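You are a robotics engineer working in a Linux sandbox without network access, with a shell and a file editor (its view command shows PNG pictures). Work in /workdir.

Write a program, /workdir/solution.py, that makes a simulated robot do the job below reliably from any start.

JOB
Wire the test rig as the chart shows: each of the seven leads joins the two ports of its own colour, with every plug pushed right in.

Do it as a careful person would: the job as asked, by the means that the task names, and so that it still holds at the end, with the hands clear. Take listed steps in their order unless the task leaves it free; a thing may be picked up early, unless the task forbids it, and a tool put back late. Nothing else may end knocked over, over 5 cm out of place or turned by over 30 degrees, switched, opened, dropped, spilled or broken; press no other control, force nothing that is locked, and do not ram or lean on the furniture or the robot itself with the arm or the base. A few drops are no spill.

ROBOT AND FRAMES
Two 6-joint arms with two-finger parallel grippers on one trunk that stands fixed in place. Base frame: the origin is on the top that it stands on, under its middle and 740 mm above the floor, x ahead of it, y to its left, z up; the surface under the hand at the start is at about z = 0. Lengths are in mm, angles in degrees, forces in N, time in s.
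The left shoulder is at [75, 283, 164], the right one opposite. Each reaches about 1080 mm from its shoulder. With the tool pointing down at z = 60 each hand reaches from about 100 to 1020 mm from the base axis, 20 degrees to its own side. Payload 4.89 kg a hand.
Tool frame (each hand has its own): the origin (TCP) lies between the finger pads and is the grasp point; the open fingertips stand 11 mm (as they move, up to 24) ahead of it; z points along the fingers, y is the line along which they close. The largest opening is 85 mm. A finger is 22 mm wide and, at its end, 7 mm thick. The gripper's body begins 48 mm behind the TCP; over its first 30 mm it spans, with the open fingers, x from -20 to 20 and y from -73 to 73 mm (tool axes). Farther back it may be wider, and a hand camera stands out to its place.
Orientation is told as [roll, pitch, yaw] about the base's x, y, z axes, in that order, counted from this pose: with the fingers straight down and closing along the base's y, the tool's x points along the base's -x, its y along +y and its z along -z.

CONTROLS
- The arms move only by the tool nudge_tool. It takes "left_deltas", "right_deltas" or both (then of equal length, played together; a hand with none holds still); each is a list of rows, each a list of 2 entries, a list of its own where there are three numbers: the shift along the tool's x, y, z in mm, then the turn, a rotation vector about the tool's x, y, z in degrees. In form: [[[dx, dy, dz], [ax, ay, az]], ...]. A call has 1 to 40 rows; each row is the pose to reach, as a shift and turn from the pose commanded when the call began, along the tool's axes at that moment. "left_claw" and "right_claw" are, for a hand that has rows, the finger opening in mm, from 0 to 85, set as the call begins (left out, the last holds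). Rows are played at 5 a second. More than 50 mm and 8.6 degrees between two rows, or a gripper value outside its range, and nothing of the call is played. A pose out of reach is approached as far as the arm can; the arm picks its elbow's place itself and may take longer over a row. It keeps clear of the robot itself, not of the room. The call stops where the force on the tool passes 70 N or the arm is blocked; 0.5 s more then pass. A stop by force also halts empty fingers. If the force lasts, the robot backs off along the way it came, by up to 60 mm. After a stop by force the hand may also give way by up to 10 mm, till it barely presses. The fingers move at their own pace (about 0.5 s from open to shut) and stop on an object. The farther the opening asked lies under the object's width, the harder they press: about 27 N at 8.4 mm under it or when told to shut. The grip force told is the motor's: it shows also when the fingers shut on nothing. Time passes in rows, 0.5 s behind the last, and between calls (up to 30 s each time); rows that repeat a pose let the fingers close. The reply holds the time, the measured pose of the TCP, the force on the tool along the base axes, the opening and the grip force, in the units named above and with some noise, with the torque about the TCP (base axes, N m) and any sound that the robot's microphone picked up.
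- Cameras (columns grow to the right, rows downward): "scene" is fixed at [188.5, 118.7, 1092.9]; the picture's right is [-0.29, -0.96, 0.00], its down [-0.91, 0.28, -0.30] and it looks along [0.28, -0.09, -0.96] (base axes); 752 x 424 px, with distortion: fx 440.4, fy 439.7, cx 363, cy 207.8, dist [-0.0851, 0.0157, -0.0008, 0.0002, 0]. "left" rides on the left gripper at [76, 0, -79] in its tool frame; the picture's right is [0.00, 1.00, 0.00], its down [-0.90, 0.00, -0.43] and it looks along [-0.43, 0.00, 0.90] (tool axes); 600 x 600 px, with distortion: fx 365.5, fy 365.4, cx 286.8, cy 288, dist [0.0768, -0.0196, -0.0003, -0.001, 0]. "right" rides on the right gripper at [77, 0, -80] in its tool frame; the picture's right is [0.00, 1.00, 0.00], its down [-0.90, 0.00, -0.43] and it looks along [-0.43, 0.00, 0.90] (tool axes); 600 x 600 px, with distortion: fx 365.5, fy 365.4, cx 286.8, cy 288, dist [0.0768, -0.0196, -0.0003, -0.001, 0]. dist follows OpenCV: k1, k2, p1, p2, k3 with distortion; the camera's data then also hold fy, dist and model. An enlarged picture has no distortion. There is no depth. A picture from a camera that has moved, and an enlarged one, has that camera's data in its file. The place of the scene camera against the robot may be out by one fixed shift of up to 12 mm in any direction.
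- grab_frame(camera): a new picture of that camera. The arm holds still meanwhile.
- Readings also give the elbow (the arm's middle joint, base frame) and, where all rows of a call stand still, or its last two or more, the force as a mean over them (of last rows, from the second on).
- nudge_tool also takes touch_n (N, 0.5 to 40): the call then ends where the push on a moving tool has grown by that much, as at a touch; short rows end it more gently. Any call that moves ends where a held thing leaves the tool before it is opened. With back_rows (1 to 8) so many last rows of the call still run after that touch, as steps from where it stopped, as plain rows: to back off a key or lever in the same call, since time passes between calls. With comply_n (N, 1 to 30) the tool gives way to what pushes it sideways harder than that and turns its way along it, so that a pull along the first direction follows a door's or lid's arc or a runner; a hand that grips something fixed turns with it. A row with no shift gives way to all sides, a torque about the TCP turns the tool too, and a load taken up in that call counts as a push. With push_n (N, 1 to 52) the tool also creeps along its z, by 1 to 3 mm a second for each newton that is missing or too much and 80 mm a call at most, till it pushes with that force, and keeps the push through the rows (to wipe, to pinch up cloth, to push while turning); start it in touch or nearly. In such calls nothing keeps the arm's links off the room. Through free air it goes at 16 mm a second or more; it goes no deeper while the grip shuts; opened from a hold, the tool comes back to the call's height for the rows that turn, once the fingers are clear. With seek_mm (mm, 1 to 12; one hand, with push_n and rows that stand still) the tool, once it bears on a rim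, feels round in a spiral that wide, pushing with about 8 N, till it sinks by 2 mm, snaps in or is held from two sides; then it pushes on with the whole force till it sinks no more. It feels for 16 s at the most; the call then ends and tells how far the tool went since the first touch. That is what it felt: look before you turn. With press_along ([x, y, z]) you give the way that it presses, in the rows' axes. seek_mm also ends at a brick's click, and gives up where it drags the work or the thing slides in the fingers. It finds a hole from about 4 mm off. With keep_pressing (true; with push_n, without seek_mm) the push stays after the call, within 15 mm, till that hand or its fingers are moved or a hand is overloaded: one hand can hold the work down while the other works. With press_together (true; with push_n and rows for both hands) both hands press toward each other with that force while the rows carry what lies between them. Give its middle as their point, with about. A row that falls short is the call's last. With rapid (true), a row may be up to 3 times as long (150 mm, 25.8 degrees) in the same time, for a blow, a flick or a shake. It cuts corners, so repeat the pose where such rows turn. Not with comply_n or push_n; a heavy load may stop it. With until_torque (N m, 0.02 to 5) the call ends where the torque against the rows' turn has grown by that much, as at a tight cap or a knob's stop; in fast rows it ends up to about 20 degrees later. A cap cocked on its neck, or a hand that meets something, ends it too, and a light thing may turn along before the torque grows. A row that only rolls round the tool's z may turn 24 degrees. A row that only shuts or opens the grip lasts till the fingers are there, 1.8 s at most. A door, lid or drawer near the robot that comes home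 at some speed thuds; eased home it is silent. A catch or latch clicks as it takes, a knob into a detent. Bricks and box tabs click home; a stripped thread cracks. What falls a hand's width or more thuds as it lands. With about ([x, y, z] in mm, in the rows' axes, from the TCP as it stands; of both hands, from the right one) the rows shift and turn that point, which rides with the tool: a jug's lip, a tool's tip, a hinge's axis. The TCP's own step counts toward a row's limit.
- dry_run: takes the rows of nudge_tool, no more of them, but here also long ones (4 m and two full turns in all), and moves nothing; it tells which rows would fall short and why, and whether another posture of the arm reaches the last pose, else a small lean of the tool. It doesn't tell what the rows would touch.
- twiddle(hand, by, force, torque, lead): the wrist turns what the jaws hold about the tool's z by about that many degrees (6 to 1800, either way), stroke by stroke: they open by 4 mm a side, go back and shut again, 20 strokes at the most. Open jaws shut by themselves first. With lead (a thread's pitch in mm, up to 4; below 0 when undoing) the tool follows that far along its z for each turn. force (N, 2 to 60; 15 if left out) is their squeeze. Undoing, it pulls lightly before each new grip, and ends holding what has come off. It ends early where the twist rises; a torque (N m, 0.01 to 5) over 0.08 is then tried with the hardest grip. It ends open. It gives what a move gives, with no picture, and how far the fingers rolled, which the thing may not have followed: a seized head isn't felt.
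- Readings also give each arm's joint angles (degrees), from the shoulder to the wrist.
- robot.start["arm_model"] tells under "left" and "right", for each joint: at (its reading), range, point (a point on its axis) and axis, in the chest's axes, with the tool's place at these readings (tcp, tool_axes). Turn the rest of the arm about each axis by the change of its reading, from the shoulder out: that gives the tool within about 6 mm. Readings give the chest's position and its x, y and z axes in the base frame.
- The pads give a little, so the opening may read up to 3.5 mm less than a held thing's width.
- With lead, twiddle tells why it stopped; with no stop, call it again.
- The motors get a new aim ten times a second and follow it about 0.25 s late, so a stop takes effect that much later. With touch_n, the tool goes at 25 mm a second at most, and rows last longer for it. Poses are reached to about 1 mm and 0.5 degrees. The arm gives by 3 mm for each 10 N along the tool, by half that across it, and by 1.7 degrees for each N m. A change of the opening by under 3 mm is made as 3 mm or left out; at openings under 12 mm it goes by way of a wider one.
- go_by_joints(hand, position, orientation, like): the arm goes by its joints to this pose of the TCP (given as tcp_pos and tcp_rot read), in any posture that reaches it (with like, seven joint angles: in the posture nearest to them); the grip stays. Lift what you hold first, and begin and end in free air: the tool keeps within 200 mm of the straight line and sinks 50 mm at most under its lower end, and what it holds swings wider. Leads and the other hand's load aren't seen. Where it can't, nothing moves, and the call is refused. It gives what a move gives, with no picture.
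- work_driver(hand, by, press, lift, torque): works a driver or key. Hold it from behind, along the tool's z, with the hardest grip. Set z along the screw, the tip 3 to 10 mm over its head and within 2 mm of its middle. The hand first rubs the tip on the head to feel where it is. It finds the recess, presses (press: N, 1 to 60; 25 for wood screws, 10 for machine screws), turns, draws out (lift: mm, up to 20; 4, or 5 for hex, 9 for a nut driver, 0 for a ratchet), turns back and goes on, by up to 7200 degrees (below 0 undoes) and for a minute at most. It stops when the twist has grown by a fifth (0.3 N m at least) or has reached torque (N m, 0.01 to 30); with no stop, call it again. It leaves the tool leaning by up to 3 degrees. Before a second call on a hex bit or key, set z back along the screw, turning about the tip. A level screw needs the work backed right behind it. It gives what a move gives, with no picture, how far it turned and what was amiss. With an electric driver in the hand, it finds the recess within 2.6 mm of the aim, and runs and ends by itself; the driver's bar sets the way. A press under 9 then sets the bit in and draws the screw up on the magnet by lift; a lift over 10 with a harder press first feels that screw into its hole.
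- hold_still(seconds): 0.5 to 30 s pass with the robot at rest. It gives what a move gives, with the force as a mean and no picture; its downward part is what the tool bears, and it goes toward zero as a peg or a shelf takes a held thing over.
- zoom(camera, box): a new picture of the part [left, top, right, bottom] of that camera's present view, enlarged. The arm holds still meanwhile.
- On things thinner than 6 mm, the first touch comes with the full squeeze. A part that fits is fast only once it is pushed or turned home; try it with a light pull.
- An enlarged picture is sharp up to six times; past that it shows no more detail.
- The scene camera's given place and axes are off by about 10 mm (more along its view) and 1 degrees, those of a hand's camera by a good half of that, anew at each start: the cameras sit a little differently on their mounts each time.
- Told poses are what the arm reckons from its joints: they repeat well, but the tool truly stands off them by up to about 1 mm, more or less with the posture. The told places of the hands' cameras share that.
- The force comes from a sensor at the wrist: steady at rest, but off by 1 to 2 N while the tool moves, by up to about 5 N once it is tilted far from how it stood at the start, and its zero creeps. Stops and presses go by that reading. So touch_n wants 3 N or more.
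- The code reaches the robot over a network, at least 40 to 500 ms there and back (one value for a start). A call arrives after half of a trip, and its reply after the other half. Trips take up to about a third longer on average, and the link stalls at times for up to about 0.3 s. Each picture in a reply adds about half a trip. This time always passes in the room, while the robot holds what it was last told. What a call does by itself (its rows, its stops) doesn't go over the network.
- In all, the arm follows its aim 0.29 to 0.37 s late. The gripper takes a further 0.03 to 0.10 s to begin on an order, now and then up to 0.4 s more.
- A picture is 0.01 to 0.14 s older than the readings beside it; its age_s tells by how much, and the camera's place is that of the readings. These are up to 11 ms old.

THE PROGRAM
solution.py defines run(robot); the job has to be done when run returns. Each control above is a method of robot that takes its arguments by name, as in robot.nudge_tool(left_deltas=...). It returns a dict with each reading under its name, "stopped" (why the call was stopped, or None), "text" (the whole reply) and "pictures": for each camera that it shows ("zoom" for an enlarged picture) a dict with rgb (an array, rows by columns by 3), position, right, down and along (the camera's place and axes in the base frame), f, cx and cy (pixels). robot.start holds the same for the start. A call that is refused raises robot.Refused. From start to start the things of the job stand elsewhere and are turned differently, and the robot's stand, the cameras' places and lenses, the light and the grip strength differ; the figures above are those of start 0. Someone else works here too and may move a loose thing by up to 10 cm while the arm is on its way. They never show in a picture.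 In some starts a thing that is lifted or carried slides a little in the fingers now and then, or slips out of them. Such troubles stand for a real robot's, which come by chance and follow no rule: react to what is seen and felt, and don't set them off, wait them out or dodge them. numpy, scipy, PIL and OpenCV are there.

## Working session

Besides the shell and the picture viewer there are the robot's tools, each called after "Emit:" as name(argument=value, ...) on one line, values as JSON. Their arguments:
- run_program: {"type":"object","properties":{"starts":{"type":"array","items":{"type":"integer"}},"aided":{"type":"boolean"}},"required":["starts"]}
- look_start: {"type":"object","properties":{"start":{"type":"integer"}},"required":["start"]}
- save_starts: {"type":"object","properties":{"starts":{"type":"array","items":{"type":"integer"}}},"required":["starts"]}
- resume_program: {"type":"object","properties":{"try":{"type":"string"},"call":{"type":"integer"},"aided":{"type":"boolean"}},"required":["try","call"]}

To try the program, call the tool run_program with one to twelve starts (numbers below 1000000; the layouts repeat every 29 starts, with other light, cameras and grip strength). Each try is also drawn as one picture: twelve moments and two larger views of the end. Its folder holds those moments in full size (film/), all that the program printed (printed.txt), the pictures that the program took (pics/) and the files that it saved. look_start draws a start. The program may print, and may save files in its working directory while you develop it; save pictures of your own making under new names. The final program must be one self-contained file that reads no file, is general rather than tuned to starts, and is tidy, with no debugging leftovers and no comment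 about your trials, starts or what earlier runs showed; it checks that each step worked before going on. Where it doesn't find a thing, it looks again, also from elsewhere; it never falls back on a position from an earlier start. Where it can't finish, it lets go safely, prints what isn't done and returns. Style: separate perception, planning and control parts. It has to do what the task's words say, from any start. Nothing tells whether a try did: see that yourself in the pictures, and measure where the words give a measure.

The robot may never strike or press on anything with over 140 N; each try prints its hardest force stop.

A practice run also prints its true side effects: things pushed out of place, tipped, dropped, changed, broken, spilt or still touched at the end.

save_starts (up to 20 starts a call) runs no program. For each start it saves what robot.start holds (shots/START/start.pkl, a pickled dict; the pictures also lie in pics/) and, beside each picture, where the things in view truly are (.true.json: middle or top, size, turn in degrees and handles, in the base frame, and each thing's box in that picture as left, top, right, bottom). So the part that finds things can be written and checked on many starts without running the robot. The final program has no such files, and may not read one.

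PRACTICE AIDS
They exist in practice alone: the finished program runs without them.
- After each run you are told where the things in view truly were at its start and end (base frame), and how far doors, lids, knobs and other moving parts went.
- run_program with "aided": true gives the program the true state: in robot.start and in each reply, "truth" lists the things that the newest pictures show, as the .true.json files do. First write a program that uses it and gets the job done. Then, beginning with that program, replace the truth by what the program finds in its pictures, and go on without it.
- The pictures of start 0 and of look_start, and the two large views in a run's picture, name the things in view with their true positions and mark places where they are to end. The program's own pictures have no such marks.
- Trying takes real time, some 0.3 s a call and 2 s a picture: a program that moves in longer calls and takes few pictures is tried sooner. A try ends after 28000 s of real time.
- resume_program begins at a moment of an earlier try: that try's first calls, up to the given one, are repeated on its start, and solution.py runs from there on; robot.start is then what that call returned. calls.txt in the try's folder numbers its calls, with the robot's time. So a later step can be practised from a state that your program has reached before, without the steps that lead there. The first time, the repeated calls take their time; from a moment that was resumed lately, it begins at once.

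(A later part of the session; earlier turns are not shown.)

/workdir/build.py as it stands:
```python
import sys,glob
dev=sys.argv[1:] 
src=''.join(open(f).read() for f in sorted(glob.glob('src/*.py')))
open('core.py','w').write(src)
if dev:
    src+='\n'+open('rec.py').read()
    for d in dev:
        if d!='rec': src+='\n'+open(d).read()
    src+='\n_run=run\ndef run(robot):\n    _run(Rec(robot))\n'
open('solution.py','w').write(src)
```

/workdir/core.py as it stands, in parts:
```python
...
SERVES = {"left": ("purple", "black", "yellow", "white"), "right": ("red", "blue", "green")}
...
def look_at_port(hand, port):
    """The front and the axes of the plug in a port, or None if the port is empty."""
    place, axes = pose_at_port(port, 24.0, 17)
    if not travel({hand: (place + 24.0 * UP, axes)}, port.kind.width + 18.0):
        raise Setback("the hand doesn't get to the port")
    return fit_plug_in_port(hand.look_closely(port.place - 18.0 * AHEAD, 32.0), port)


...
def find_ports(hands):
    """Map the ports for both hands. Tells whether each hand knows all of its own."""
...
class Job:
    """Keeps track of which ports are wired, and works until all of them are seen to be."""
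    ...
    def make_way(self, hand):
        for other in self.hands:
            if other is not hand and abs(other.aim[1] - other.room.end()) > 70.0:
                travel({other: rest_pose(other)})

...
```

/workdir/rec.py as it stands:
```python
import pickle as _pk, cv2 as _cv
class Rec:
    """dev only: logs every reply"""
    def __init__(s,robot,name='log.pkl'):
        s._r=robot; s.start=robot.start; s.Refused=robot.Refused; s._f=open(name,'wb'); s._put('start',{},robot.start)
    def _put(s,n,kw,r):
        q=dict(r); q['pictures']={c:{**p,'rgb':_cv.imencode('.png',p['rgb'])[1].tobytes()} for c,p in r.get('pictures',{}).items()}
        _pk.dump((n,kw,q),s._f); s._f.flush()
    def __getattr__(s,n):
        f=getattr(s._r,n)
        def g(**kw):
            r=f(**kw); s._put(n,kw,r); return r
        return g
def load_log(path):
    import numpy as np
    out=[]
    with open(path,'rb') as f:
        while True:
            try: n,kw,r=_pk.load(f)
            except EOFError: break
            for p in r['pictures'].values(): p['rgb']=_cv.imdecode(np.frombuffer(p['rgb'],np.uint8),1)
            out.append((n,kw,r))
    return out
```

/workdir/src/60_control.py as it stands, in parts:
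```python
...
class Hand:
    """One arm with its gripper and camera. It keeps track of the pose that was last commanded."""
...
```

View /workdir/v/a.png

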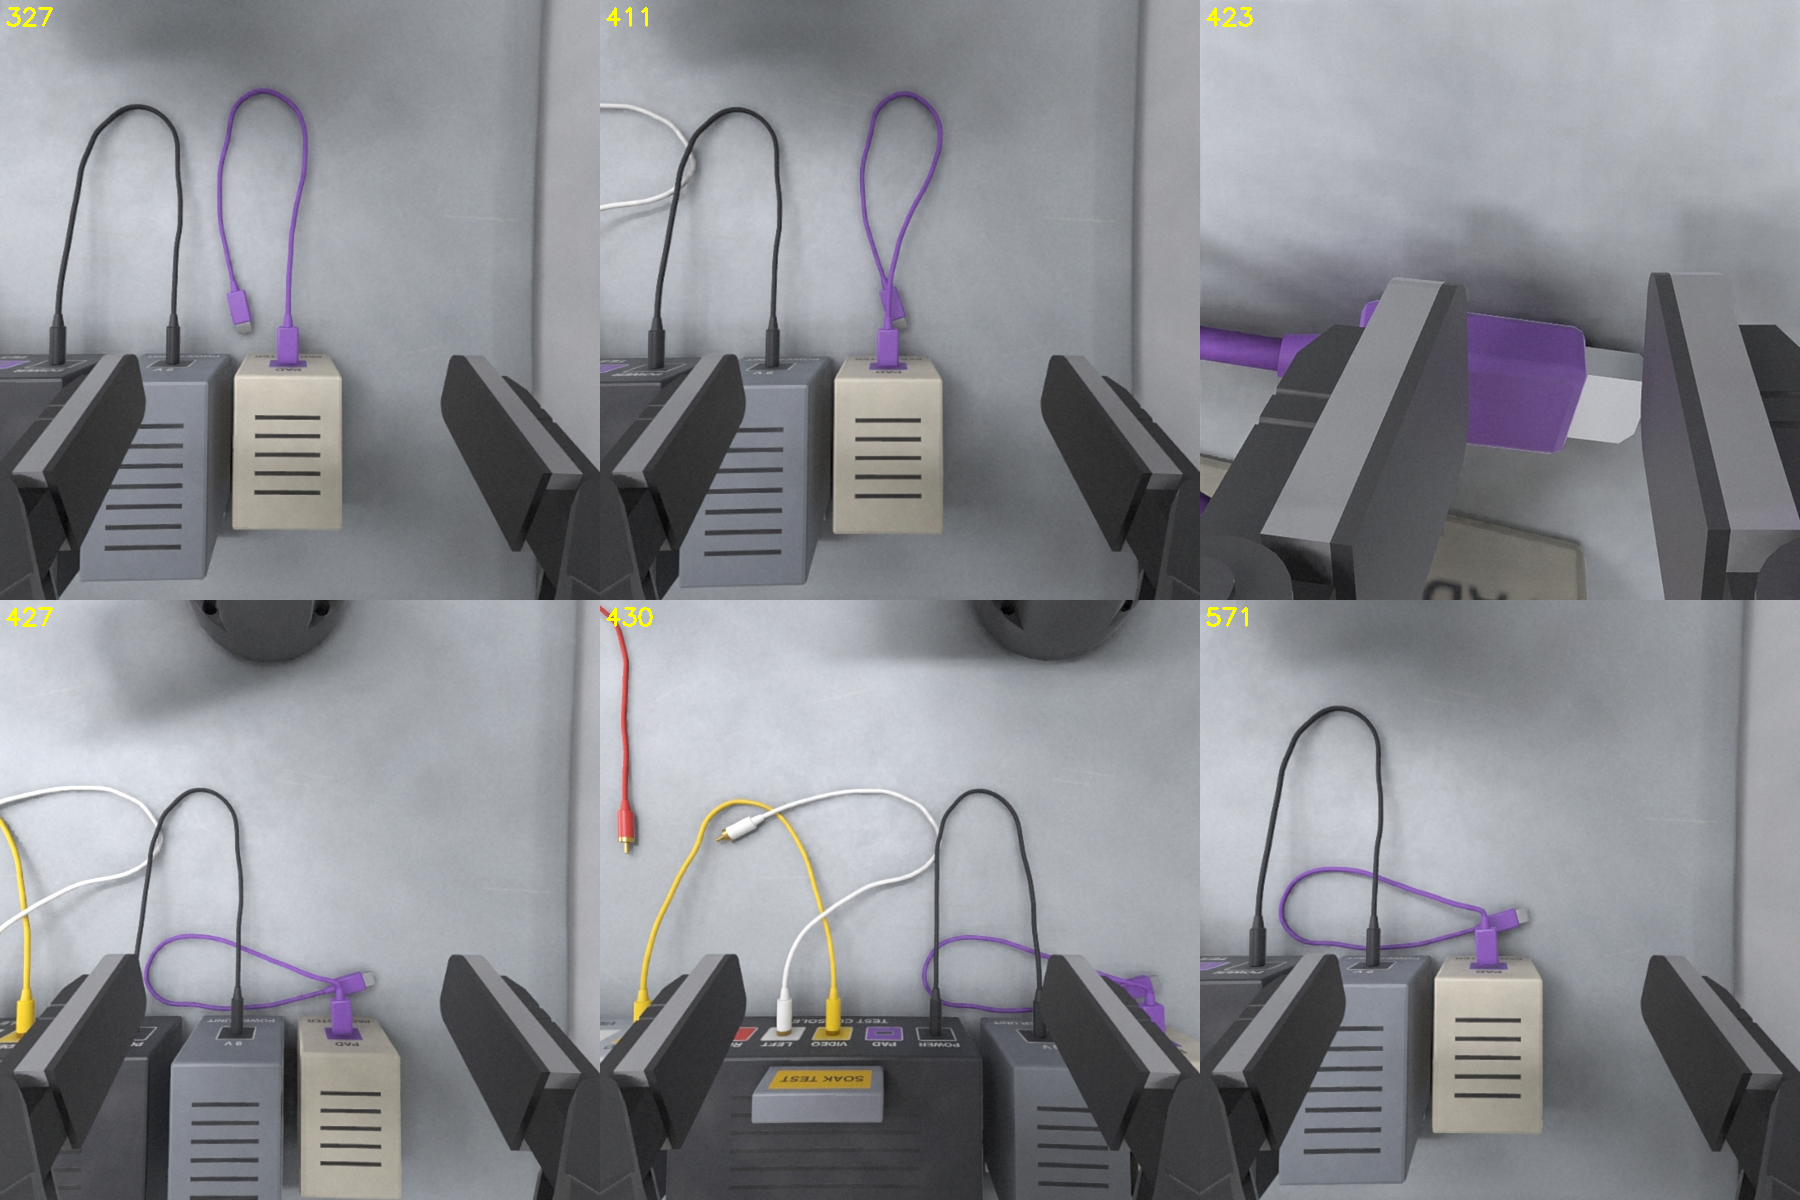

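```bash
cd /workdir && cat t11.py t12.py t14.py zs.py tops.py; cat src/30_table.py src/35_fit.py
```

```text
import sys,pickle,time
from core import *
from rec import load_log
from mont import mont
np.set_printoptions(precision=1,suppress=True,linewidth=200)
COL={'purple':(200,60,160),'black':(0,0,0),'yellow':(0,220,240),'white':(255,255,255),'red':(0,0,230),'blue':(230,80,0),'green':(0,170,0)}
class FakeRobot:
    def __init__(s,start): s.start=start
def setup(d):
    L=load_log(d+'/log.pkl'); cal=pickle.load(open(d+'/cal.pkl','rb')); filled=set()
    hands=[Hand(FakeRobot(L[0][2]),s,filled) for s in SERVES]
    for h in hands:
        h.map.mount=cal[h.side][0]; h.map.ports=[Port(c,p,[0]*n) for c,p,n in cal[h.side][1]]; h.map.face_x=float(np.median([p.place[0] for p in h.map.ports]))
    return L,hands,Job(hands,filled)
def table_at(L,hands,upto,n=6):
    views=[]
    for i in [i for i in range(min(upto+1,len(L))) if L[i][0]=='grab_frame'][-n:]:
        h=[h for h in hands if h.side==L[i][1]['camera']][0]
        h.reply=[L[j][2] for j in range(i) if L[j][0]=='nudge_tool'][-1]; views.append(h.view_of(L[i][2]['pictures'][h.side]))
    face=hands[0].map.face_x
    return Table(views,(face-340.,hands[1].room.end()-190.),(face,hands[0].room.end()+190.),hands[0].room.filled),views
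def photo(views,hands,k=0.7,y0=None,half=540):
    face=hands[0].map.face_x; mid=hands[0].room.end()-385 if y0 is None else y0
    g=plane_grid([face+25,mid+half,4],-AHEAD,-LEFT,np.arange(0,300,k),np.arange(0,2*half,k))
    out=np.zeros(g.shape,np.uint8); best=np.full(g.shape[:2],1e9)
    for v in views:
        im,ins=v.sample(g); o=np.abs(g[...,1]-v.place[1]); b=ins&(o<best); best[b]=o[b]; out[b]=im[b]
    return np.ascontiguousarray(out[...,::-1]),g,lambda p:(int((mid+half-p[1])/k),int((face+25-p[0])/k))
def rect(im,P,c,yaw,a,b,col):
    cv2.polylines(im,[np.array([P(c+x*heading(yaw)+y*heading(yaw+90)) for x,y in((a[0],b[0]),(a[0],b[1]),(a[1],b[1]),(a[1],b[0]))])],True,col,1)
def draw_step(im,P,s):
    h=s.hold
    for sg in(-1,1): rect(im,P,h.point,h.yaw,(-11,11),(sg*h.opening/2,sg*(h.opening/2+7)),(255,255,0))
    rect(im,P,h.point+h.entry,h.yaw,(-11,11),(-7,7),(255,0,255))
    if s.goal: cv2.arrowedLine(im,P(h.point),P(s.goal.point),(0,128,255),1)
if __name__=='__main__':
    d=sys.argv[1]; L,hands,job=setup(d); n=int(sys.argv[3]) if len(sys.argv)>3 else 6
    t=time.time(); T,views=table_at(L,hands,int(sys.argv[2]),n); print('table %.1fs'%(time.time()-t))
    im,g,P=photo(views,hands); ims=[im]
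    for c in KINDS:
        pl=T.plugs(c); print(c,['%.2f'%p.score for p in pl])
        for p in pl[:2]:
            if p.score<0.45: continue
            t=time.time(); pn=Planner(job.hand_for[c].room,T,p,[]); s=pn.insertion(job.hand_for[c].map.of_colour(c)[0]); t1=time.time()-t; sh=pn.shift()
            print('  ',p.front,'%.0f'%p.yaw,s and (round(s.cost,1),s.hold.tilt,s.hold.entry),sh and (round(sh.cost,1),sh.hold.tilt,sh.goal.point-sh.hold.point),'%.1f %.1f'%(t1,time.time()-t))
            if s: draw_step(im,P,s)
            if sh and (not s or s.cost>10): draw_step(im,P,sh)
    N=T.surroundings(Plug('red',np.array([hands[0].map.face_x-100,hands[0].room.end()-385,900.]),0),560) if 0 else T.surroundings(Plug('red',np.array([50,hands[0].room.end()-385,5.]),0),560)
    ims.append((np.dstack([N.hanging.read(g),N.lying.read(g),N.lying.read(g)*0])*255).astype(np.uint8))
    mont(ims,1,'v/a.png')
import sys
from t11 import *
from t7 import overlay,ang
def zoom_at(L,hands,i):
    h=[h for h in hands if h.side==L[i][1]['camera']][0]
    h.reply=[L[j][2] for j in range(i) if L[j][0]=='nudge_tool'][-1]
    return h,h.view_of(L[i][2]['pictures']['zoom'])
if __name__=='__main__':
    L,hands,job=setup(sys.argv[1]); ims=[]
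    for i in map(int,sys.argv[2:]):
        h,v=zoom_at(L,hands,i); ims.append((255*(v.rgb[...,::-1]/255.)**0.7).astype(np.uint8))
    mont(ims,3,'v/a.png')
# top views with the planned hold drawn, from notes: t14.py RUN:call ...
import re
from t12 import *
ims=[]; cache={}
for a in sys.argv[1:]:
    d,i=a.split(':'); i=int(i); d='runs/'+d
    if d not in cache: cache[d]=setup(d)
    L,hands,job=cache[d]
    line=[l for l in open(d+'/notes.txt') if l.split()[0]==str(i) and 'STEP' in l][0]
    x,y=map(float,re.search(r'\[(.*?)\]',line)[1].split())
    T,views=table_at(L,hands,i)
    im,g,P=photo(views,hands,0.6,y,120); im=(255*(im/255.)**0.8).astype(np.uint8)
    for j in range(i,i+14):
        n,kw,r=L[j]
        for s in ('left','right'):
            if n=='nudge_tool' and s+'_deltas' in kw and r[s+'_tcp_pos'][2]<36 and kw.get(s+'_claw') is None and kw.get('touch_n')==4.5:
                ax=from_rpy(r[s+'_tcp_rot']); c=np.array(r[s+'_tcp_pos'])+ax[:,2]*20; w=r[s+'_gripper_width']
                for sg in(-1,1): rect(im,P,c,r[s+'_tcp_rot'][2],(-11,11),(sg*w/2,sg*(w/2+7)),(255,255,0))
    cv2.putText(im,a[4:],(5,390),0,0.6,(0,255,255),1); ims.append(im[:400])
mont(ims,4,'v/a.png')
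from t12 import *
ims=[];cache={}
for a in sys.argv[1:]:
    d,i=a.split(':'); i=int(i); d='runs/'+d.replace('_','_start')
    if d not in cache: cache={d:setup(d)}
    L,hands,job=cache[d]
    while L[i][0]!='zoom': i-=1
    h,v=zoom_at(L,hands,i); im=cv2.resize(v.rgb[...,::-1].copy(),(400,400),interpolation=cv2.INTER_AREA); cv2.putText(im,a,(5,390),0,0.6,(0,255,255),1); ims.append(im)
mont(ims,4,'v/a.png')
from t12 import *
d=sys.argv[1]; y0=float(sys.argv[2]); L,hands,job=setup(d); ims=[]
for i in map(int,sys.argv[3:]):
    if L[i][0]=='zoom':
        h,v=zoom_at(L,hands,i); im=cv2.resize((255*(v.rgb[...,::-1]/255.)**0.7).astype(np.uint8),(500,500))
    else:
        views=[]
        for j in [j for j in range(i+1) if L[j][0]=='grab_frame'][-6:]:
            h=[h for h in hands if h.side==L[j][1]['camera']][0]
            h.reply=[L[k][2] for k in range(j) if L[k][0]=='nudge_tool'][-1]; views.append(h.view_of(L[j][2]['pictures'][h.side]))
        im=photo(views,hands,0.6,y0,150)[0]
    cv2.putText(im,str(i),(5,490),0,0.7,(0,255,255),2); ims.append(im)
mont(ims,4,'v/a.png')
# =============================================================================
# Perception: the leads on the table
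# =============================================================================

@dataclass(eq=False)
class Plug:
    """A plug: the middle of its body's front end, and the direction in which it points."""
    colour: str
    front: np.ndarray
    yaw: float
    score: float = 1.0

    @property
    def kind(self):
        return KINDS[self.colour]

    @property
    def middle(self):
        return self.at(-BODY / 2)

    def at(self, ahead):
        return self.front + ahead * heading(self.yaw)

    def corners(self):
        """A box round the plug, wide enough to cover its blurred picture."""
        kind = self.kind
        return np.array([self.at(along) + side * (kind.width / 2 + 2.5) * heading(self.yaw + 90.0) + up * UP
                         for along in (-BODY - BOOT, kind.pin_length + 2.0) for side in (-1, 1)
                         for up in (-0.4 * kind.height, 0.5 * kind.height)])


def disc(radius):
    return cv2.getStructuringElement(cv2.MORPH_ELLIPSE, (2 * radius + 1,) * 2)


def blobs(strength, low, high, edge=0.35):
    """The patches whose peak strength lies above low to high, each out to where it has faded."""
    peak = cv2.dilate(strength.astype(np.float32), disc(3)) + 1e-6
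    return ramp(strength / peak, edge, edge + 0.3) * ramp(peak, low, high)


def lead_colours(image, valid):
    """How much each cell of a top view looks like each lead, going by the table's colour round it."""
    rows, columns = image.shape[:2]
    nearest = ndimage.distance_transform_edt(~valid, return_distances=False, return_indices=True)
    filled = np.where(valid[..., None], image, cv2.blur(image, (9, 9))[tuple(nearest)])
    padded = np.pad(filled.astype(np.uint8), ((30, 30), (30, 30), (0, 0)), mode="reflect")
    table = cv2.medianBlur(padded, 61)[30:30 + rows, 30:30 + columns].astype(np.float32) + 4.0
    ratio = (cv2.GaussianBlur(image, (0, 0), 0.5) + 4.0) / table
    hue, saturation = hue_and_saturation(ratio)
    chroma = saturation * np.sqrt(ratio.max(2))
    nearest_hue = np.abs(wrap(hue[..., None] - np.array(list(HUES.values())))).argmin(2)
    shares = {name: blobs(chroma * (nearest_hue == index), 0.19, 0.27) for index, name in enumerate(HUES)}
    grey = 1.0 - np.minimum(sum(shares.values()), 1.0)
    light = ratio.mean(2)
    headroom = np.clip(256.0 / table.mean(2) - 1.0, 0.06, 0.3)
    shine = grey * np.maximum(light - 1.0, 0.0) / headroom
    crisp = (shine > 0.5) * (light - cv2.GaussianBlur(light, (0, 0), 2.0)) / headroom
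    shares["white"] = blobs(shine, 0.55, 0.75, 0.2) * ramp(cv2.dilate(crisp, disc(5)), 0.15, 0.25)
    dark = grey * (1.0 - light)
    shares["black"] = cv2.morphologyEx(ramp(dark, 0.38, 0.52) * ramp(cv2.dilate(dark, disc(5)), 0.56, 0.64),
                                       cv2.MORPH_CLOSE, disc(2))
    return {name: (share * valid).astype(np.float32) for name, share in shares.items()}


def plug_template(kind):
    """Weights over a plug's surroundings, in mm cells: plus on its colour, minus where that ends."""
    width = kind.width
    along, across = np.meshgrid(np.arange(-48.0, 22.0), np.abs(steps(width / 2 + 4.0, 1.0)), indexing="ij")
    body = (along > -BODY) & (along < -kind.collar)
    behind = along < -BODY
    regions = ((1.0, body & (across < 2.5)),
               (2.0, body & (across > 2.5) & (across < width / 2 - 0.2)),
               (0.5, behind & (across < 2.5)),
               (-1.0, body & (across > width / 2 + 0.2)),
               (-0.7, behind & (across > 3.5) & (across < width / 2 + 1)),
               (-0.7, (along > 0) & (along < 6) & (across > 2.5) & (across < width / 2 + 1)),
               (-0.7, (along > kind.pin_length + 1) & (across < 2.5)))
    weights = sum(weight * region / region.sum() for weight, region in regions)
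    return (weights / np.abs(weights).sum()).astype(np.float32)


@dataclass
class Layer:
    """Values over a level plane, in cells of a millimetre."""
    origin: np.ndarray
    cells: np.ndarray

    def read(self, points):
        """The values at a two-dimensional grid of points."""
        cells = (points[..., 1::-1] - self.origin[1::-1]).astype(np.float32)
        return cv2.remap(self.cells, cells, None, cv2.INTER_LINEAR)

    def blurred(self, sigma):
        return Layer(self.origin, cv2.GaussianBlur(self.cells, (0, 0), sigma))

    def total(self, points, yaw, along, across):
        """For each of the points, the sum over the cells at these offsets from it."""
        offsets = plane_grid(np.zeros(3), heading(yaw), heading(yaw + 90.0), along, across).reshape(1, -1, 3)
        return self.read(np.reshape(points, (-1, 1, 3)) + offsets).sum(1)


@dataclass
class Surroundings:
    """Where there may be something near a plug."""
    lying: Layer
    hanging: Layer
    foreign: Layer                  # at any height, and not of the plug's own lead


class Table:
    """The leads in front of the rig, as seen in pictures from above."""

    BITS = {name: 1 << index for index, name in enumerate(KINDS)}
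    ANY_LEAD, SEEN, BARE, BESIDE = 127, 128, 256, 512

    def __init__(self, views, corner, far_corner, filled):
        seated = [Plug(port.colour, port.place, 0.0).corners() for port in filled]
        self.origin = np.array([*corner, 4.0])
        counts = np.subtract(far_corner, corner).astype(int)
        grid = plane_grid(self.origin, AHEAD, LEFT, *map(np.arange, counts))
        sums, weights = np.zeros((2, len(KINDS), *counts), np.float32)
        self.marks = []             # for each picture, its camera's place and the bits of each cell
        for view in views:
            image, inside = view.sample(grid)
            valid = inside & ~view.behind(view.fingers, grid)
            if not valid.any():
                continue
            part = ndimage.find_objects(valid.astype(np.uint8))[0]
            shares = lead_colours(image[part], valid[part])
            bare = 1.0 - np.minimum(sum(shares.values()), 1.0)
            weight = np.exp(-np.sum((grid[part] - view.place)[..., :2] ** 2, 2) / 130.0 ** 2)
            weight *= valid[part] & ~view.behind(seated, grid[part])
            bits = np.zeros(counts, np.uint16)
            for index, name in enumerate(KINDS):
                sums[index][part] += weight * (shares[name] - bare)
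                weights[index][part] += weight * np.maximum(shares[name] + bare, 0.1)
                bits[part] |= cv2.dilate((shares[name] > 0.35).astype(np.uint16), disc(1)) * self.BITS[name]
            bits = np.where(bits, bits, self.BARE) | self.SEEN | self.BESIDE
            self.marks.append((view.place, (bits * valid).astype(np.uint16)))
        # Plus one for the colour, minus one for the bare table, zero where something may cover it.
        self.evidence = {name: Layer(self.origin, cells) for name, cells in zip(KINDS, sums / (weights + 1e-6))}

    def match(self, colour, middle, yaws, reach):
        """The plug that fits best with its body near a point. In doubt, it points toward the rig."""
        kind = KINDS[colour]
        template = plug_template(kind)
        along = np.arange(-48.0 - reach, 22.0 + reach) + BODY / 2
        across = steps(template.shape[1] // 2 + reach, 1.0)
        fits = np.array([cv2.matchTemplate(
            self.evidence[colour].read(plane_grid(middle, heading(yaw), heading(yaw + 90.0), along, across)),
            template, cv2.TM_CCORR) - 0.06 * ramp(abs(wrap(yaw)), 90.0, 150.0) for yaw in yaws])
        i, j, k = np.add(np.unravel_index(fits[1:-1, 1:-1, 1:-1].argmax(), np.subtract(fits.shape, 2)), 1)
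        yaw = yaws[i] + (yaws[1] - yaws[0]) * peak_offset(*fits[i - 1:i + 2, j, k])
        front = (middle + (j - reach + BODY / 2 + peak_offset(*fits[i, j - 1:j + 2, k])) * heading(yaw)
                 + (k - reach + peak_offset(*fits[i, j, k - 1:k + 2])) * heading(yaw + 90.0))
        return Plug(colour, np.array([*front[:2], kind.height / 2]), float(wrap(yaw)), float(fits[i, j, k]))

    def plugs(self, colour):
        """What may be loose plugs of a colour, the clearest first."""
        thick = cv2.GaussianBlur(np.maximum(self.evidence[colour].cells, 0.0), (0, 0), 4.0)
        rows, columns = np.nonzero((thick == ndimage.maximum_filter(thick, 17)) & (thick > 0.36))
        found = []
        for i in np.argsort(-thick[rows, columns])[:12]:
            rough = self.match(colour, self.origin + [rows[i], columns[i], 0.0], steps(190, 10.0), 11)
            found.append(self.match(colour, rough.middle, rough.yaw + steps(10, 2.0), 4))
        plugs = []
        for plug in sorted(found, key=lambda plug: -plug.score):
            if plug.score > 0.35 and all(np.linalg.norm(plug.middle - other.middle) > 10 for other in plugs):
                plugs.append(plug)
        return plugs

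    def trace_cord(self, plug, length, step=4.0):
        """Points along the cord behind a plug, each with the direction that leads to the plug."""
        evidence = self.evidence[plug.colour].blurred(1.0)
        point, yaw, trace = plug.at(-BODY - BOOT), plug.yaw, []
        bends = steps(30, 3.0)
        for _ in range(int(length / step)):
            rays = point - heading(yaw + bends)[:, None] * np.arange(2.0, 15.0, 2.0)[None, :, None]
            fits = evidence.read(rays).mean(1)
            best = np.argmax(fits - 0.2 * (bends / 30) ** 2)
            if fits[best] < -0.3:
                break
            yaw += bends[best]
            point = point - step * heading(yaw)
            trace.append((np.array([*point[:2], CORD / 2]), yaw))
        return trace

    def marks_round(self, plug):
        """The pictures' marks, with the plug's outline struck out of BESIDE."""
        corners = plug.corners()
        for place, bits in self.marks:
            on_plane = place + (corners - place) * (self.origin[2] - place[2]) / (corners[:, 2:] - place[2])
            outline = cv2.convexHull(np.rint(on_plane - self.origin)[:, 1::-1].astype(np.int32))
            yield place, bits & cv2.fillConvexPoly(np.full(bits.shape, 1023, np.uint16), outline, 1023 - self.BESIDE)

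    def surroundings(self, plug, radius=170):
        """Carve out, height by height, all the room through which some picture shows the bare table."""
        marks = list(self.marks_round(plug))
        origin, size = plug.middle - radius, (2 * radius, 2 * radius)
        lying, hanging, foreign = np.zeros((3, *size), bool)
        for height in np.arange(2.0, PORT_HEIGHT + 5.0, 2.0):
            once, twice = np.zeros((2, *size), np.uint16)
            for place, bits in marks:
                scale = (place[2] - self.origin[2]) / (place[2] - height)
                x, y, _ = place + (origin - place) * scale - self.origin
                bits = cv2.warpAffine(bits, np.array([[scale, 0, y], [0, scale, x]]), size,
                                      flags=cv2.INTER_NEAREST | cv2.WARP_INVERSE_MAP)
                twice |= once & bits
                once |= bits
            leads = np.where(twice & self.SEEN, twice, once) & self.ANY_LEAD
            leads[(once & self.BARE > 0) | (once & self.BESIDE == 0)] = 0
            unseen = once & self.SEEN == 0
            (lying if height < SLIDE - 2.0 else hanging)[unseen | (leads > 0)] = True
            foreign |= unseen | (leads | self.BITS[plug.colour] != self.BITS[plug.colour])
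        return Surroundings(*(Layer(origin, cells.astype(np.float32)) for cells in (lying, hanging, foreign)))


# =============================================================================
# Perception: a plug from close by
# =============================================================================

SURE, CLEAR = 0.34, 0.5              # qualities of a fit that shows a plug, and of one that needs no second try


def plug_parts(kind):
    """Cord, boot, body, collar and pin in the plug's own frame, each as sections from a rear rim on."""
    def section(x, width, height, rounding=None):
        angles = np.radians(np.arange(0, 360, 15) + 7.5)
        circle, half = np.column_stack([np.cos(angles), np.sin(angles)]), np.array([width, height]) / 2
        rim = circle * half if rounding is None else np.sign(circle) * (half - rounding) + rounding * circle
        limit = kind.width / 2 - kind.dent
        return np.column_stack([np.full(len(rim), x), np.clip(rim[:, 0], -limit, limit), rim[:, 1]])

    rear, bevel = -BODY - BOOT, 0.9
    body = [section(x, kind.width - inset, kind.height - inset, 1.2 if kind.flat else None) for x, inset in
            ((bevel - BODY, 0.0), (-BODY, 2 * bevel), (-kind.collar - bevel, 0.0), (-kind.collar, 2 * bevel))]
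    collar = [section(x, kind.width - 0.7, kind.height - 0.7) for x in (-kind.collar, 0.0)]
    pin = [section(x, kind.pin_width - inset, kind.pin_height - inset, 0.3 if kind.flat else None)
           for x, inset in ((0.0, 0.0), (kind.pin_length - bevel, 0.0), (kind.pin_length, bevel))]
    return ([[section(x, CORD, CORD) for x in (rear - 25.0, rear)],
             [section(x, size, size) for x, size in zip((rear, -BODY), BOOT_WIDTHS)], body]
            + [collar] * bool(kind.collar) + [pin])


def plug_edges(view, kind, front, axes):
    """Points on the plug's edges as seen from behind, in its own frame, with their normals in the picture."""
    points, normals, nearer = [], [], []
    for sections in plug_parts(kind):
        for corners in (sections[0], np.vstack(sections)):
            pixels = view.project(front + corners @ axes.T).astype(np.float32)
            order = cv2.convexHull(pixels, returnPoints=False)[:, 0]
            ends = np.r_[order, order[0]]
            lengths = np.linalg.norm(np.diff(corners[ends], axis=0), axis=1)
            tangents = np.diff(pixels[ends], axis=0)
            tangents /= np.linalg.norm(tangents, axis=1, keepdims=True) + 1e-9
            run = np.r_[0.0, np.cumsum(np.minimum(lengths, 12.0))]
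            for distance in np.arange(0.2, run[-1], 0.6) if nearer else []:
                k = np.searchsorted(run, distance) - 1
                share = (distance - run[k]) / (run[k + 1] - run[k])
                pixel = (1 - share) * pixels[ends[k]] + share * pixels[ends[k + 1]]
                if all(cv2.pointPolygonTest(hull, tuple(map(float, pixel)), True) < -2 for hull in nearer):
                    points.append((1 - share) * corners[ends[k]] + share * corners[ends[k + 1]])
                    normals.append([tangents[k, 1], -tangents[k, 0]])
        nearer.append(pixels[order])
    return np.array(points), np.array(normals)


def nudged(front, axes, change):
    """A plug's pose after a shift along its axes, then a pitch and a yaw about its body's middle."""
    turned = axes @ turn([0.0, *change[3:]])
    return front + axes @ change[:3] + (turned - axes)[:, 0] * BODY / 2, turned


def fit_plug(view, kind, front, axes, spread):
    """The pose near the given one that lays the plug's edges onto the picture's, and how well it does."""
    image = cv2.GaussianBlur(np.log(view.rgb.astype(np.float32) + 20.0), (0, 0), 1.5)
    slopes = [cv2.Sobel(image, -1, *order) / 8 for order in ((1, 0), (0, 1))]
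    scale = view.focal[0] / np.linalg.norm(front - view.place)
    offsets = steps(10.0, 0.05)
    random = np.random.default_rng(0)
    spread, total = np.array(spread, float), np.zeros(5)
    for narrowing in (1.0, 0.25):
        points, normals = plug_edges(view, kind, *nudged(front, axes, total))

        def pixels_after(change):
            place, turned = nudged(front, axes, total + change)
            return view.project(place + points @ turned.T)

        pixels = pixels_after(np.zeros(5))
        rates = np.array([np.sum((pixels_after(unit) - pixels) * normals, 1) for unit in np.eye(5)]) / scale
        lines = (pixels[:, None] + scale * offsets[None, :, None] * normals[:, None]).astype(np.float32)
        along_x, along_y = (cv2.remap(slope, lines, None, cv2.INTER_LINEAR) for slope in slopes)
        edges = np.linalg.norm(along_x * normals[:, None, :1] + along_y * normals[:, None, 1:], axis=2) * scale
        edges = edges / (edges + 0.5)
        best, reach = np.zeros(5), spread * narrowing
        for blur, count in ((8, 6000), (5, 2000), (3, 1000), (2, 1000), (1, 1000), (1, 1000)):
            smooth = ndimage.gaussian_filter1d(edges, max(blur * narrowing, 1.0), axis=1)
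            changes = best + reach * random.standard_normal((count, 5))
            cells = np.clip(np.rint(changes @ rates / 0.05).astype(int) + len(offsets) // 2, 0, len(offsets) - 1)
            fits = smooth[np.arange(len(points)), cells].mean(1)
            scores = fits - 0.004 * np.sum(((total + changes) / spread) ** 2, 1)
            best, quality = changes[scores.argmax()], fits[scores.argmax()]
            reach = np.minimum(reach, [1.0, 1.0, 1.0, 3.0, 3.0]) / 2
        total = total + best
    return (*nudged(front, axes, total), float(quality))


def fit_lying_plug(view, kind, front, axes, spread, table_z):
    """As fit_plug, for a plug that rests on the table with its lowest part."""
    undersides = np.array([(-BODY, 0.0, -kind.height / 2), (0.0, 0.0, -kind.height / 2),
                           (kind.pin_length, 0.0, -kind.pin_height / 2)])
    for narrowing in (1.0, 0.3):
        front, axes, quality = fit_plug(view, kind, front, axes, np.multiply(spread, narrowing))
        ray = front - view.place
        front = front + ray * (table_z - front[2] - np.min(undersides @ axes[2])) / ray[2]
    return front, axes, quality


def find_lying_plug(view, plug, table_z):
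    """Fit a plug that was seen from above. It may have been pushed since, and a cord may hold one end up."""
    def fit(yaw, pitch, reach):
        axes = turn((plug.yaw + yaw) * UP) @ turn(-pitch * LEFT)
        front = plug.front + max(BODY * axes[2, 0], 0.0) * UP
        return fit_lying_plug(view, plug.kind, front, axes, (reach, reach, 0.05, 1.3 * reach, 2.0 * reach), table_z)

    fits = [fit(0.0, 0.0, 2.0)]
    if fits[0][2] < CLEAR:
        fits += [fit(yaw, pitch, 4.0) for yaw in (-18.0, 0.0, 18.0) for pitch in (10.0, 0.0, -11.0, -22.0)]
    return max(fits, key=lambda fit: fit[2])


def fit_plug_in_port(view, port):
    """The front and the axes of the plug that is all or part of the way into a port, if there is one."""
    body = replace(port.kind, pin_length=1.0)
    fits = []
    for share, droop in ((0.0, 0.0), (0.3, 0.0), (0.35, 5.0), (0.6, 2.0), (0.85, 6.0)):
        axes = turn(-droop * LEFT)
        front = port.place - share * port.kind.pin_length * axes[:, 0]
        fits.append(fit_plug(view, body, front, axes, (1.2, 0.5, 0.1 + share / 2, 0.5 + 4 * share, 1.5 + 3 * share)))
    front, axes, quality = max(fits, key=lambda fit: fit[2])
    hole_shows = symmetry_centre(view, port.place)[1] > 0.8
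    return (front, axes) if quality > (CLEAR if hole_shows else SURE) else None
```

```bash
cd /workdir && python3 zs.py 033_139:575 033_139:619 033_139:657 033_139:840 033_139:577 033_139:573
```

```text
(no output)
```

View /workdir/v/a.png

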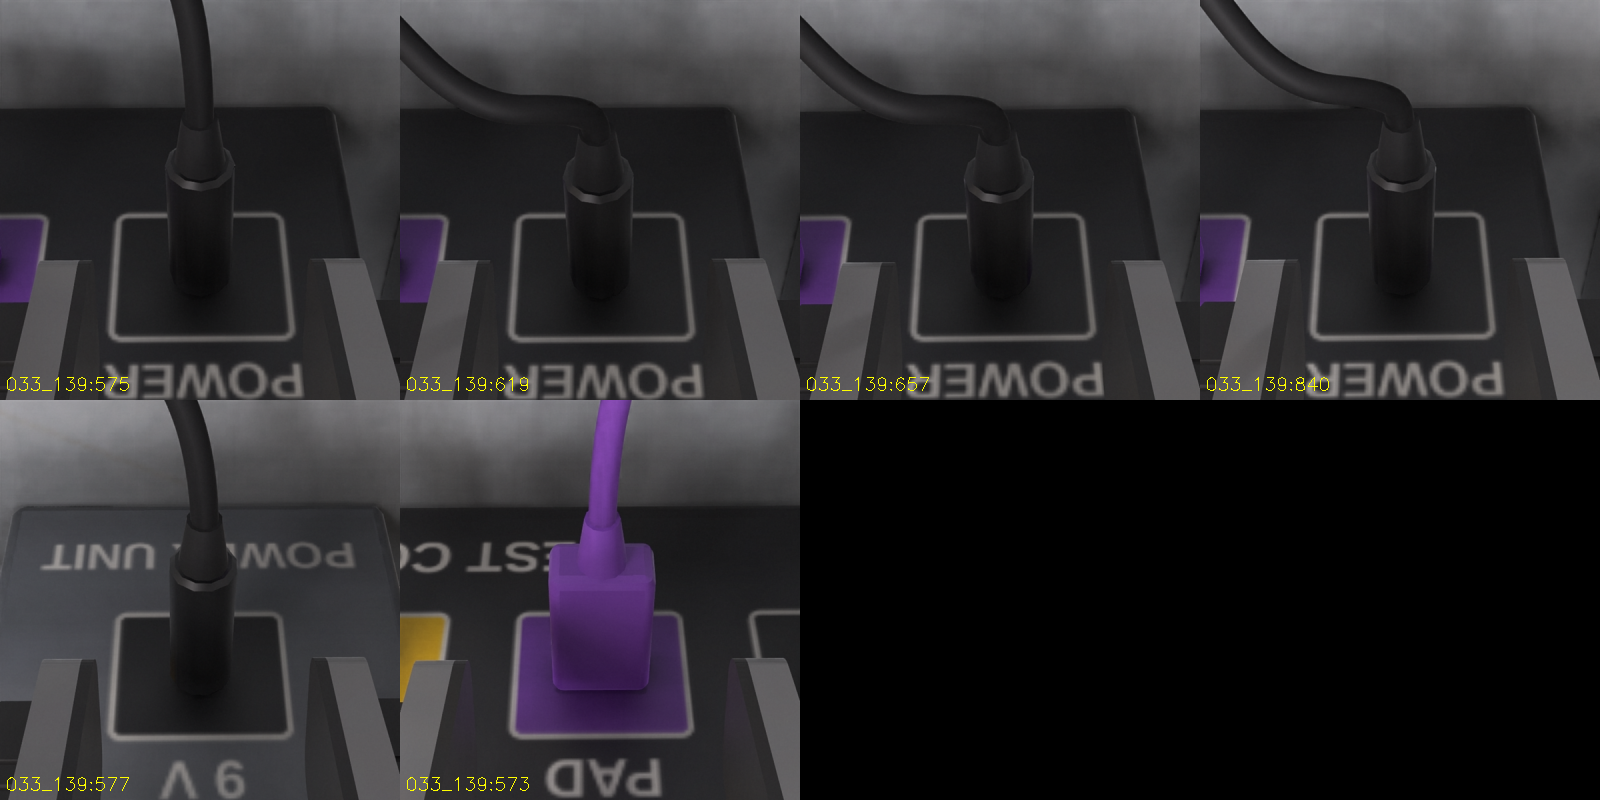

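```bash
cd /workdir && grep -h EMPTY runs/*/notes.txt | awk '{print $3,$NF}' | sort | uniq -c; grep -h "  port " runs/02[6-9]*/notes.txt runs/03*/notes.txt | grep -v EMPTY | awk '{c=$3; if(c=="black") c=c ($4%50==14||$4%50==15||$4%50==13||$4%50==16?"A":"B"); q=substr($NF,2); if(!(c in m)||q<m[c])m[c]=q; s[c]+=q; n[c]++} END{for(c in m)print c,m[c],s[c]/n[c],n[c]}'; ls exp*.py; grep -l look_at_port runs/*/solution.py | head -3; grep -c "" runs/02[0-5]*/calls.txt
```

```text
      1 black q0.41
      1 black q0.43
      1 black q0.47
      1 black q0.48
      1 blue q0.36
      1 purple q0.25
      2 purple q0.26
purple 0.51 0.571275 102
red 0.60 0.647946 112
yellow 0.60 0.655882 102
white 0.53 0.60375 104
blackA 0.50 0.544906 53
blackB 0.51 0.572308 52
blue 0.52 0.593333 102
green 0.54 0.591667 108
exp1.py
exp2.py
exp3.py
exp4.py
exp5.py
exp6.py
exp7.py
exp8.py
runs/020_start0/solution.py
runs/020_start17/solution.py
runs/021_start17/solution.py
runs/020_start0/calls.txt:640
runs/020_start17/calls.txt:999
runs/021_start17/calls.txt:643
runs/022_start17/calls.txt:645
runs/023_start17/calls.txt:635
runs/024_start17/calls.txt:682
runs/025_start0/calls.txt:194
```

```bash
cd /workdir && cat > exp9.py <<'E'
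def run(robot):
    filled = set()
    hands = [Hand(robot, side, filled) for side in SERVES]
    find_ports(hands)
    job = Job(hands, filled)
    for port in sorted(job.ports,key=lambda p:p.place[1]):
        hand=job.hand_for[port.colour]; job.make_way(hand); look_at_port(hand,port)
E
python3 build.py rec dev.py exp9.py
```

```text
(no output)
```

Emit:
run_program(starts=[139,118,35,43,85,17])

```text
start 139: the program ran to its end; ended at 267 s after 112 calls; force stops 0; side effects: none; picture: runs/034_start139/film.png
truly, at the start (base frame, mm): purple rig lead middle [282.0, 357.0, 2.0]; purple rig plug middle [402.0, 380.0, 5.0], turned -95.0 degrees; purple rig plug middle [396.0, 314.0, 5.0], turned -95.0 degrees; black rig lead middle [324.0, 137.0, 3.0]; black rig plug middle [447.0, 170.0, 5.0], turned -89.0 degrees; black rig plug middle [434.0, 103.0, 5.0], turned -87.0 degrees; yellow rig lead middle [278.0, 82.0, 4.0]; yellow rig plug middle [387.0, 137.0, 6.0], turned -78.0 degrees; yellow rig plug middle [400.0, 73.0, 6.0], turned -80.0 degrees; white rig lead middle [311.0, -60.0, 3.0]; white rig plug middle [399.0, 25.0, 6.0], turned -62.0 degrees; white rig plug middle [430.0, -33.0, 6.0], turned -62.0 degrees; red rig lead middle [341.0, -153.0, 3.0]; red rig plug middle [442.0, -85.0, 6.0], turned -72.0 degrees; red rig plug middle [463.0, -147.0, 6.0], turned -72.0 degrees; blue rig lead middle [344.0, -218.0, 6.0]
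truly, at the end (base frame, mm): purple rig lead middle [282.0, 357.0, 2.0]; purple rig plug middle [402.0, 380.0, 5.0], turned -95.0 degrees; purple rig plug middle [396.0, 314.0, 5.0], turned -95.0 degrees; black rig lead middle [324.0, 137.0, 3.0]; black rig plug middle [447.0, 170.0, 5.0], turned -89.0 degrees; black rig plug middle [434.0, 103.0, 5.0], turned -87.0 degrees; yellow rig lead middle [278.0, 82.0, 4.0]; yellow rig plug middle [387.0, 137.0, 6.0], turned -78.0 degrees; yellow rig plug middle [400.0, 73.0, 6.0], turned -80.0 degrees; white rig lead middle [311.0, -60.0, 3.0]; white rig plug middle [399.0, 25.0, 6.0], turned -62.0 degrees; white rig plug middle [430.0, -33.0, 6.0], turned -62.0 degrees; red rig lead middle [341.0, -153.0, 3.0]; red rig plug middle [442.0, -85.0, 6.0], turned -72.0 degrees; red rig plug middle [463.0, -147.0, 6.0], turned -72.0 degrees; blue rig lead middle [344.0, -218.0, 6.0]

start 118: the program ran to its end; ended at 283 s after 112 calls; force stops 0; side effects: none; picture: runs/034_start118/film.png
truly, at the start (base frame, mm): purple rig lead middle [299.0, 477.0, 2.0]; purple rig plug middle [416.0, 508.0, 5.0], turned -91.0 degrees; purple rig plug middle [415.0, 442.0, 5.0], turned -91.0 degrees; black rig lead middle [277.0, 291.0, 3.0]; black rig plug middle [394.0, 323.0, 5.0], turned -90.0 degrees; black rig plug middle [394.0, 257.0, 5.0], turned -96.0 degrees; yellow rig lead middle [260.0, 131.0, 3.0]; yellow rig plug middle [378.0, 161.0, 6.0], turned -92.0 degrees; yellow rig plug middle [376.0, 95.0, 6.0], turned -92.0 degrees; white rig lead middle [167.0, 212.0, 3.0]; white rig plug middle [279.0, 203.0, 6.0], turned -109.0 degrees; white rig plug middle [280.0, 155.0, 6.0], turned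 -114.0 degrees; red rig lead middle [171.0, 6.0, 3.0]; red rig plug middle [287.0, 39.0, 6.0], turned -89.0 degrees; red rig plug middle [289.0, -26.0, 6.0], turned -94.0 degrees; blue rig lead middle [249.0, -82.0, 3.0]
truly, at the end (base frame, mm): purple rig lead middle [299.0, 477.0, 2.0]; purple rig plug middle [416.0, 508.0, 5.0], turned -91.0 degrees; purple rig plug middle [415.0, 442.0, 5.0], turned -91.0 degrees; black rig lead middle [277.0, 291.0, 3.0]; black rig plug middle [394.0, 323.0, 5.0], turned -90.0 degrees; black rig plug middle [394.0, 257.0, 5.0], turned -96.0 degrees; yellow rig lead middle [260.0, 131.0, 3.0]; yellow rig plug middle [378.0, 161.0, 6.0], turned -92.0 degrees; yellow rig plug middle [376.0, 95.0, 6.0], turned -92.0 degrees; white rig lead middle [167.0, 212.0, 3.0]; white rig plug middle [279.0, 203.0, 6.0], turned -109.0 degrees; white rig plug middle [280.0, 155.0, 6.0], turned -114.0 degrees; red rig lead middle [171.0, 6.0, 3.0]; red rig plug middle [287.0, 39.0, 6.0], turned -89.0 degrees; red rig plug middle [289.0, -26.0, 6.0], turned -94.0 degrees; blue rig lead middle [249.0, -82.0, 3.0]

start 35: the program ran to its end; ended at 291 s after 112 calls; force stops 0; side effects: none; picture: runs/034_start35/film.png
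truly, at the start (base frame, mm): purple rig lead middle [287.0, 335.0, 3.0]; purple rig plug middle [399.0, 386.0, 5.0], turned -79.0 degrees; purple rig plug middle [406.0, 323.0, 5.0], turned -82.0 degrees; black rig lead middle [261.0, 264.0, 4.0]; black rig plug middle [376.0, 278.0, 5.0], turned -103.0 degrees; black rig plug middle [378.0, 216.0, 5.0], turned -99.0 degrees; yellow rig lead middle [286.0, 86.0, 5.0]; yellow rig plug middle [396.0, 136.0, 6.0], turned -82.0 degrees; yellow rig plug middle [405.0, 70.0, 6.0], turned -82.0 degrees; white rig lead middle [198.0, 116.0, 3.0]; white rig plug middle [320.0, 120.0, 6.0], turned -104.0 degrees; white rig plug middle [305.0, 56.0, 6.0], turned -104.0 degrees; red rig lead middle [236.0, -76.0, 3.0]; red rig plug middle [358.0, -78.0, 6.0], turned -107.0 degrees; red rig plug middle [339.0, -141.0, 6.0], turned -107.0 degrees; blue rig lead middle [162.0, -194.0, 3.0]
truly, at the end (base frame, mm): purple rig lead middle [287.0, 335.0, 3.0]; purple rig plug middle [399.0, 386.0, 5.0], turned -79.0 degrees; purple rig plug middle [406.0, 323.0, 5.0], turned -82.0 degrees; black rig lead middle [261.0, 264.0, 4.0]; black rig plug middle [376.0, 278.0, 5.0], turned -103.0 degrees; black rig plug middle [378.0, 216.0, 5.0], turned -99.0 degrees; yellow rig lead middle [286.0, 86.0, 5.0]; yellow rig plug middle [396.0, 136.0, 6.0], turned -82.0 degrees; yellow rig plug middle [405.0, 70.0, 6.0], turned -82.0 degrees; white rig lead middle [198.0, 116.0, 3.0]; white rig plug middle [320.0, 120.0, 6.0], turned -104.0 degrees; white rig plug middle [305.0, 56.0, 6.0], turned -104.0 degrees; red rig lead middle [236.0, -76.0, 3.0]; red rig plug middle [358.0, -78.0, 6.0], turned -107.0 degrees; red rig plug middle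 [339.0, -141.0, 6.0], turned -107.0 degrees; blue rig lead middle [162.0, -194.0, 3.0]

start 43: the program ran to its end; ended at 272 s after 112 calls; force stops 0; side effects: none; picture: runs/034_start43/film.png
truly, at the start (base frame, mm): purple rig lead middle [238.0, 289.0, 3.0]; purple rig plug middle [328.0, 375.0, 5.0], turned -58.0 degrees; purple rig plug middle [353.0, 313.0, 5.0], turned -58.0 degrees; black rig lead middle [243.0, 228.0, 5.0]; black rig plug middle [361.0, 235.0, 5.0], turned -98.0 degrees; black rig plug middle [357.0, 220.0, 5.0], turned -82.0 degrees; yellow rig lead middle [246.0, 161.0, 3.0]; yellow rig plug middle [362.0, 156.0, 6.0], turned -108.0 degrees; yellow rig plug middle [354.0, 97.0, 6.0], turned -108.0 degrees; white rig lead middle [300.0, 49.0, 3.0]; white rig plug middle [419.0, 91.0, 6.0], turned -97.0 degrees; white rig plug middle [411.0, 26.0, 6.0], turned -97.0 degrees; red rig lead middle [271.0, -60.0, 3.0]; red rig plug middle [393.0, -52.0, 6.0], turned -102.0 degrees; red rig plug middle [379.0, -116.0, 6.0], turned -102.0 degrees; blue rig lead middle [256.0, -288.0, 6.0]
truly, at the end (base frame, mm): purple rig lead middle [238.0, 289.0, 3.0]; purple rig plug middle [328.0, 375.0, 5.0], turned -58.0 degrees; purple rig plug middle [353.0, 313.0, 5.0], turned -58.0 degrees; black rig lead middle [243.0, 228.0, 5.0]; black rig plug middle [361.0, 235.0, 5.0], turned -98.0 degrees; black rig plug middle [357.0, 220.0, 5.0], turned -82.0 degrees; yellow rig lead middle [246.0, 161.0, 3.0]; yellow rig plug middle [362.0, 156.0, 6.0], turned -108.0 degrees; yellow rig plug middle [354.0, 97.0, 6.0], turned -108.0 degrees; white rig lead middle [300.0, 49.0, 3.0]; white rig plug middle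 [419.0, 91.0, 6.0], turned -97.0 degrees; white rig plug middle [411.0, 26.0, 6.0], turned -97.0 degrees; red rig lead middle [271.0, -60.0, 3.0]; red rig plug middle [393.0, -52.0, 6.0], turned -102.0 degrees; red rig plug middle [379.0, -116.0, 6.0], turned -102.0 degrees; blue rig lead middle [256.0, -288.0, 6.0]

start 85: the program ran to its end; ended at 298 s after 112 calls; force stops 0; side effects: none; picture: runs/034_start85/film.png
truly, at the start (base frame, mm): purple rig lead middle [195.0, 292.0, 3.0]; purple rig plug middle [310.0, 334.0, 5.0], turned -87.0 degrees; purple rig plug middle [315.0, 251.0, 5.0], turned -93.0 degrees; black rig lead middle [290.0, 240.0, 3.0]; black rig plug middle [399.0, 288.0, 5.0], turned -89.0 degrees; black rig plug middle [412.0, 223.0, 5.0], turned -80.0 degrees; yellow rig lead middle [267.0, 101.0, 3.0]; yellow rig plug middle [389.0, 108.0, 6.0], turned -102.0 degrees; yellow rig plug middle [375.0, 43.0, 6.0], turned -102.0 degrees; white rig lead middle [291.0, -83.0, 3.0]; white rig plug middle [401.0, -32.0, 6.0], turned -81.0 degrees; white rig plug middle [412.0, -97.0, 6.0], turned -81.0 degrees; red rig lead middle [283.0, -233.0, 5.0]; red rig plug middle [361.0, -146.0, 6.0], turned -62.0 degrees; red rig plug middle [405.0, -200.0, 6.0], turned -62.0 degrees; blue rig lead middle [279.0, -266.0, 3.0]
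truly, at the end (base frame, mm): purple rig lead middle [195.0, 292.0, 3.0]; purple rig plug middle [310.0, 334.0, 5.0], turned -87.0 degrees; purple rig plug middle [315.0, 251.0, 5.0], turned -93.0 degrees; black rig lead middle [290.0, 240.0, 3.0]; black rig plug middle [399.0, 288.0, 5.0], turned -89.0 degrees; black rig plug middle [412.0, 223.0, 5.0], turned -80.0 degrees; yellow rig lead middle [267.0, 101.0, 3.0]; yellow rig plug middle [389.0, 108.0, 6.0], turned -102.0 degrees; yellow rig plug middle [375.0, 43.0, 6.0], turned -102.0 degrees; white rig lead middle [291.0, -83.0, 3.0]; white rig plug middle [401.0, -32.0, 6.0], turned -81.0 degrees; white rig plug middle [412.0, -97.0, 6.0], turned -81.0 degrees; red rig lead middle [283.0, -233.0, 5.0]; red rig plug middle [361.0, -146.0, 6.0], turned -62.0 degrees; red rig plug middle [405.0, -200.0, 6.0], turned -62.0 degrees; blue rig lead middle [279.0, -266.0, 3.0]

start 17: the program ran to its end; ended at 319 s after 112 calls; force stops 0; side effects: none; picture: runs/034_start17/film.png
truly, at the start (base frame, mm): purple rig lead middle [255.0, 425.0, 2.0]; purple rig plug middle [373.0, 454.0, 5.0], turned -92.0 degrees; purple rig plug middle [371.0, 388.0, 5.0], turned -92.0 degrees; black rig lead middle [162.0, 169.0, 3.0]; black rig plug middle [279.0, 203.0, 5.0], turned -90.0 degrees; black rig plug middle [279.0, 137.0, 5.0], turned -90.0 degrees; yellow rig lead middle [245.0, 82.0, 5.0]; yellow rig plug middle [344.0, 149.0, 6.0], turned -77.0 degrees; yellow rig plug middle [358.0, 85.0, 6.0], turned -77.0 degrees; white rig lead middle [198.0, -32.0, 3.0]; white rig plug middle [285.0, 52.0, 6.0], turned -62.0 degrees; white rig plug middle [317.0, -5.0, 6.0], turned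 -62.0 degrees; red rig lead middle [230.0, -59.0, 4.0]; red rig plug middle [364.0, -51.0, 6.0], turned -96.0 degrees; red rig plug middle [323.0, -118.0, 6.0], turned -101.0 degrees; blue rig lead middle [113.0, -192.0, 3.0]
truly, at the end (base frame, mm): purple rig lead middle [255.0, 425.0, 2.0]; purple rig plug middle [373.0, 454.0, 5.0], turned -92.0 degrees; purple rig plug middle [371.0, 388.0, 5.0], turned -92.0 degrees; black rig lead middle [162.0, 169.0, 3.0]; black rig plug middle [279.0, 203.0, 5.0], turned -90.0 degrees; black rig plug middle [279.0, 137.0, 5.0], turned -90.0 degrees; yellow rig lead middle [245.0, 82.0, 5.0]; yellow rig plug middle [344.0, 149.0, 6.0], turned -77.0 degrees; yellow rig plug middle [358.0, 85.0, 6.0], turned -77.0 degrees; white rig lead middle [198.0, -32.0, 3.0]; white rig plug middle [285.0, 52.0, 6.0], turned -62.0 degrees; white rig plug middle [317.0, -5.0, 6.0], turned -62.0 degrees; red rig lead middle [230.0, -59.0, 4.0]; red rig plug middle [364.0, -51.0, 6.0], turned -96.0 degrees; red rig plug middle [323.0, -118.0, 6.0], turned -101.0 degrees; blue rig lead middle [113.0, -192.0, 3.0]
```

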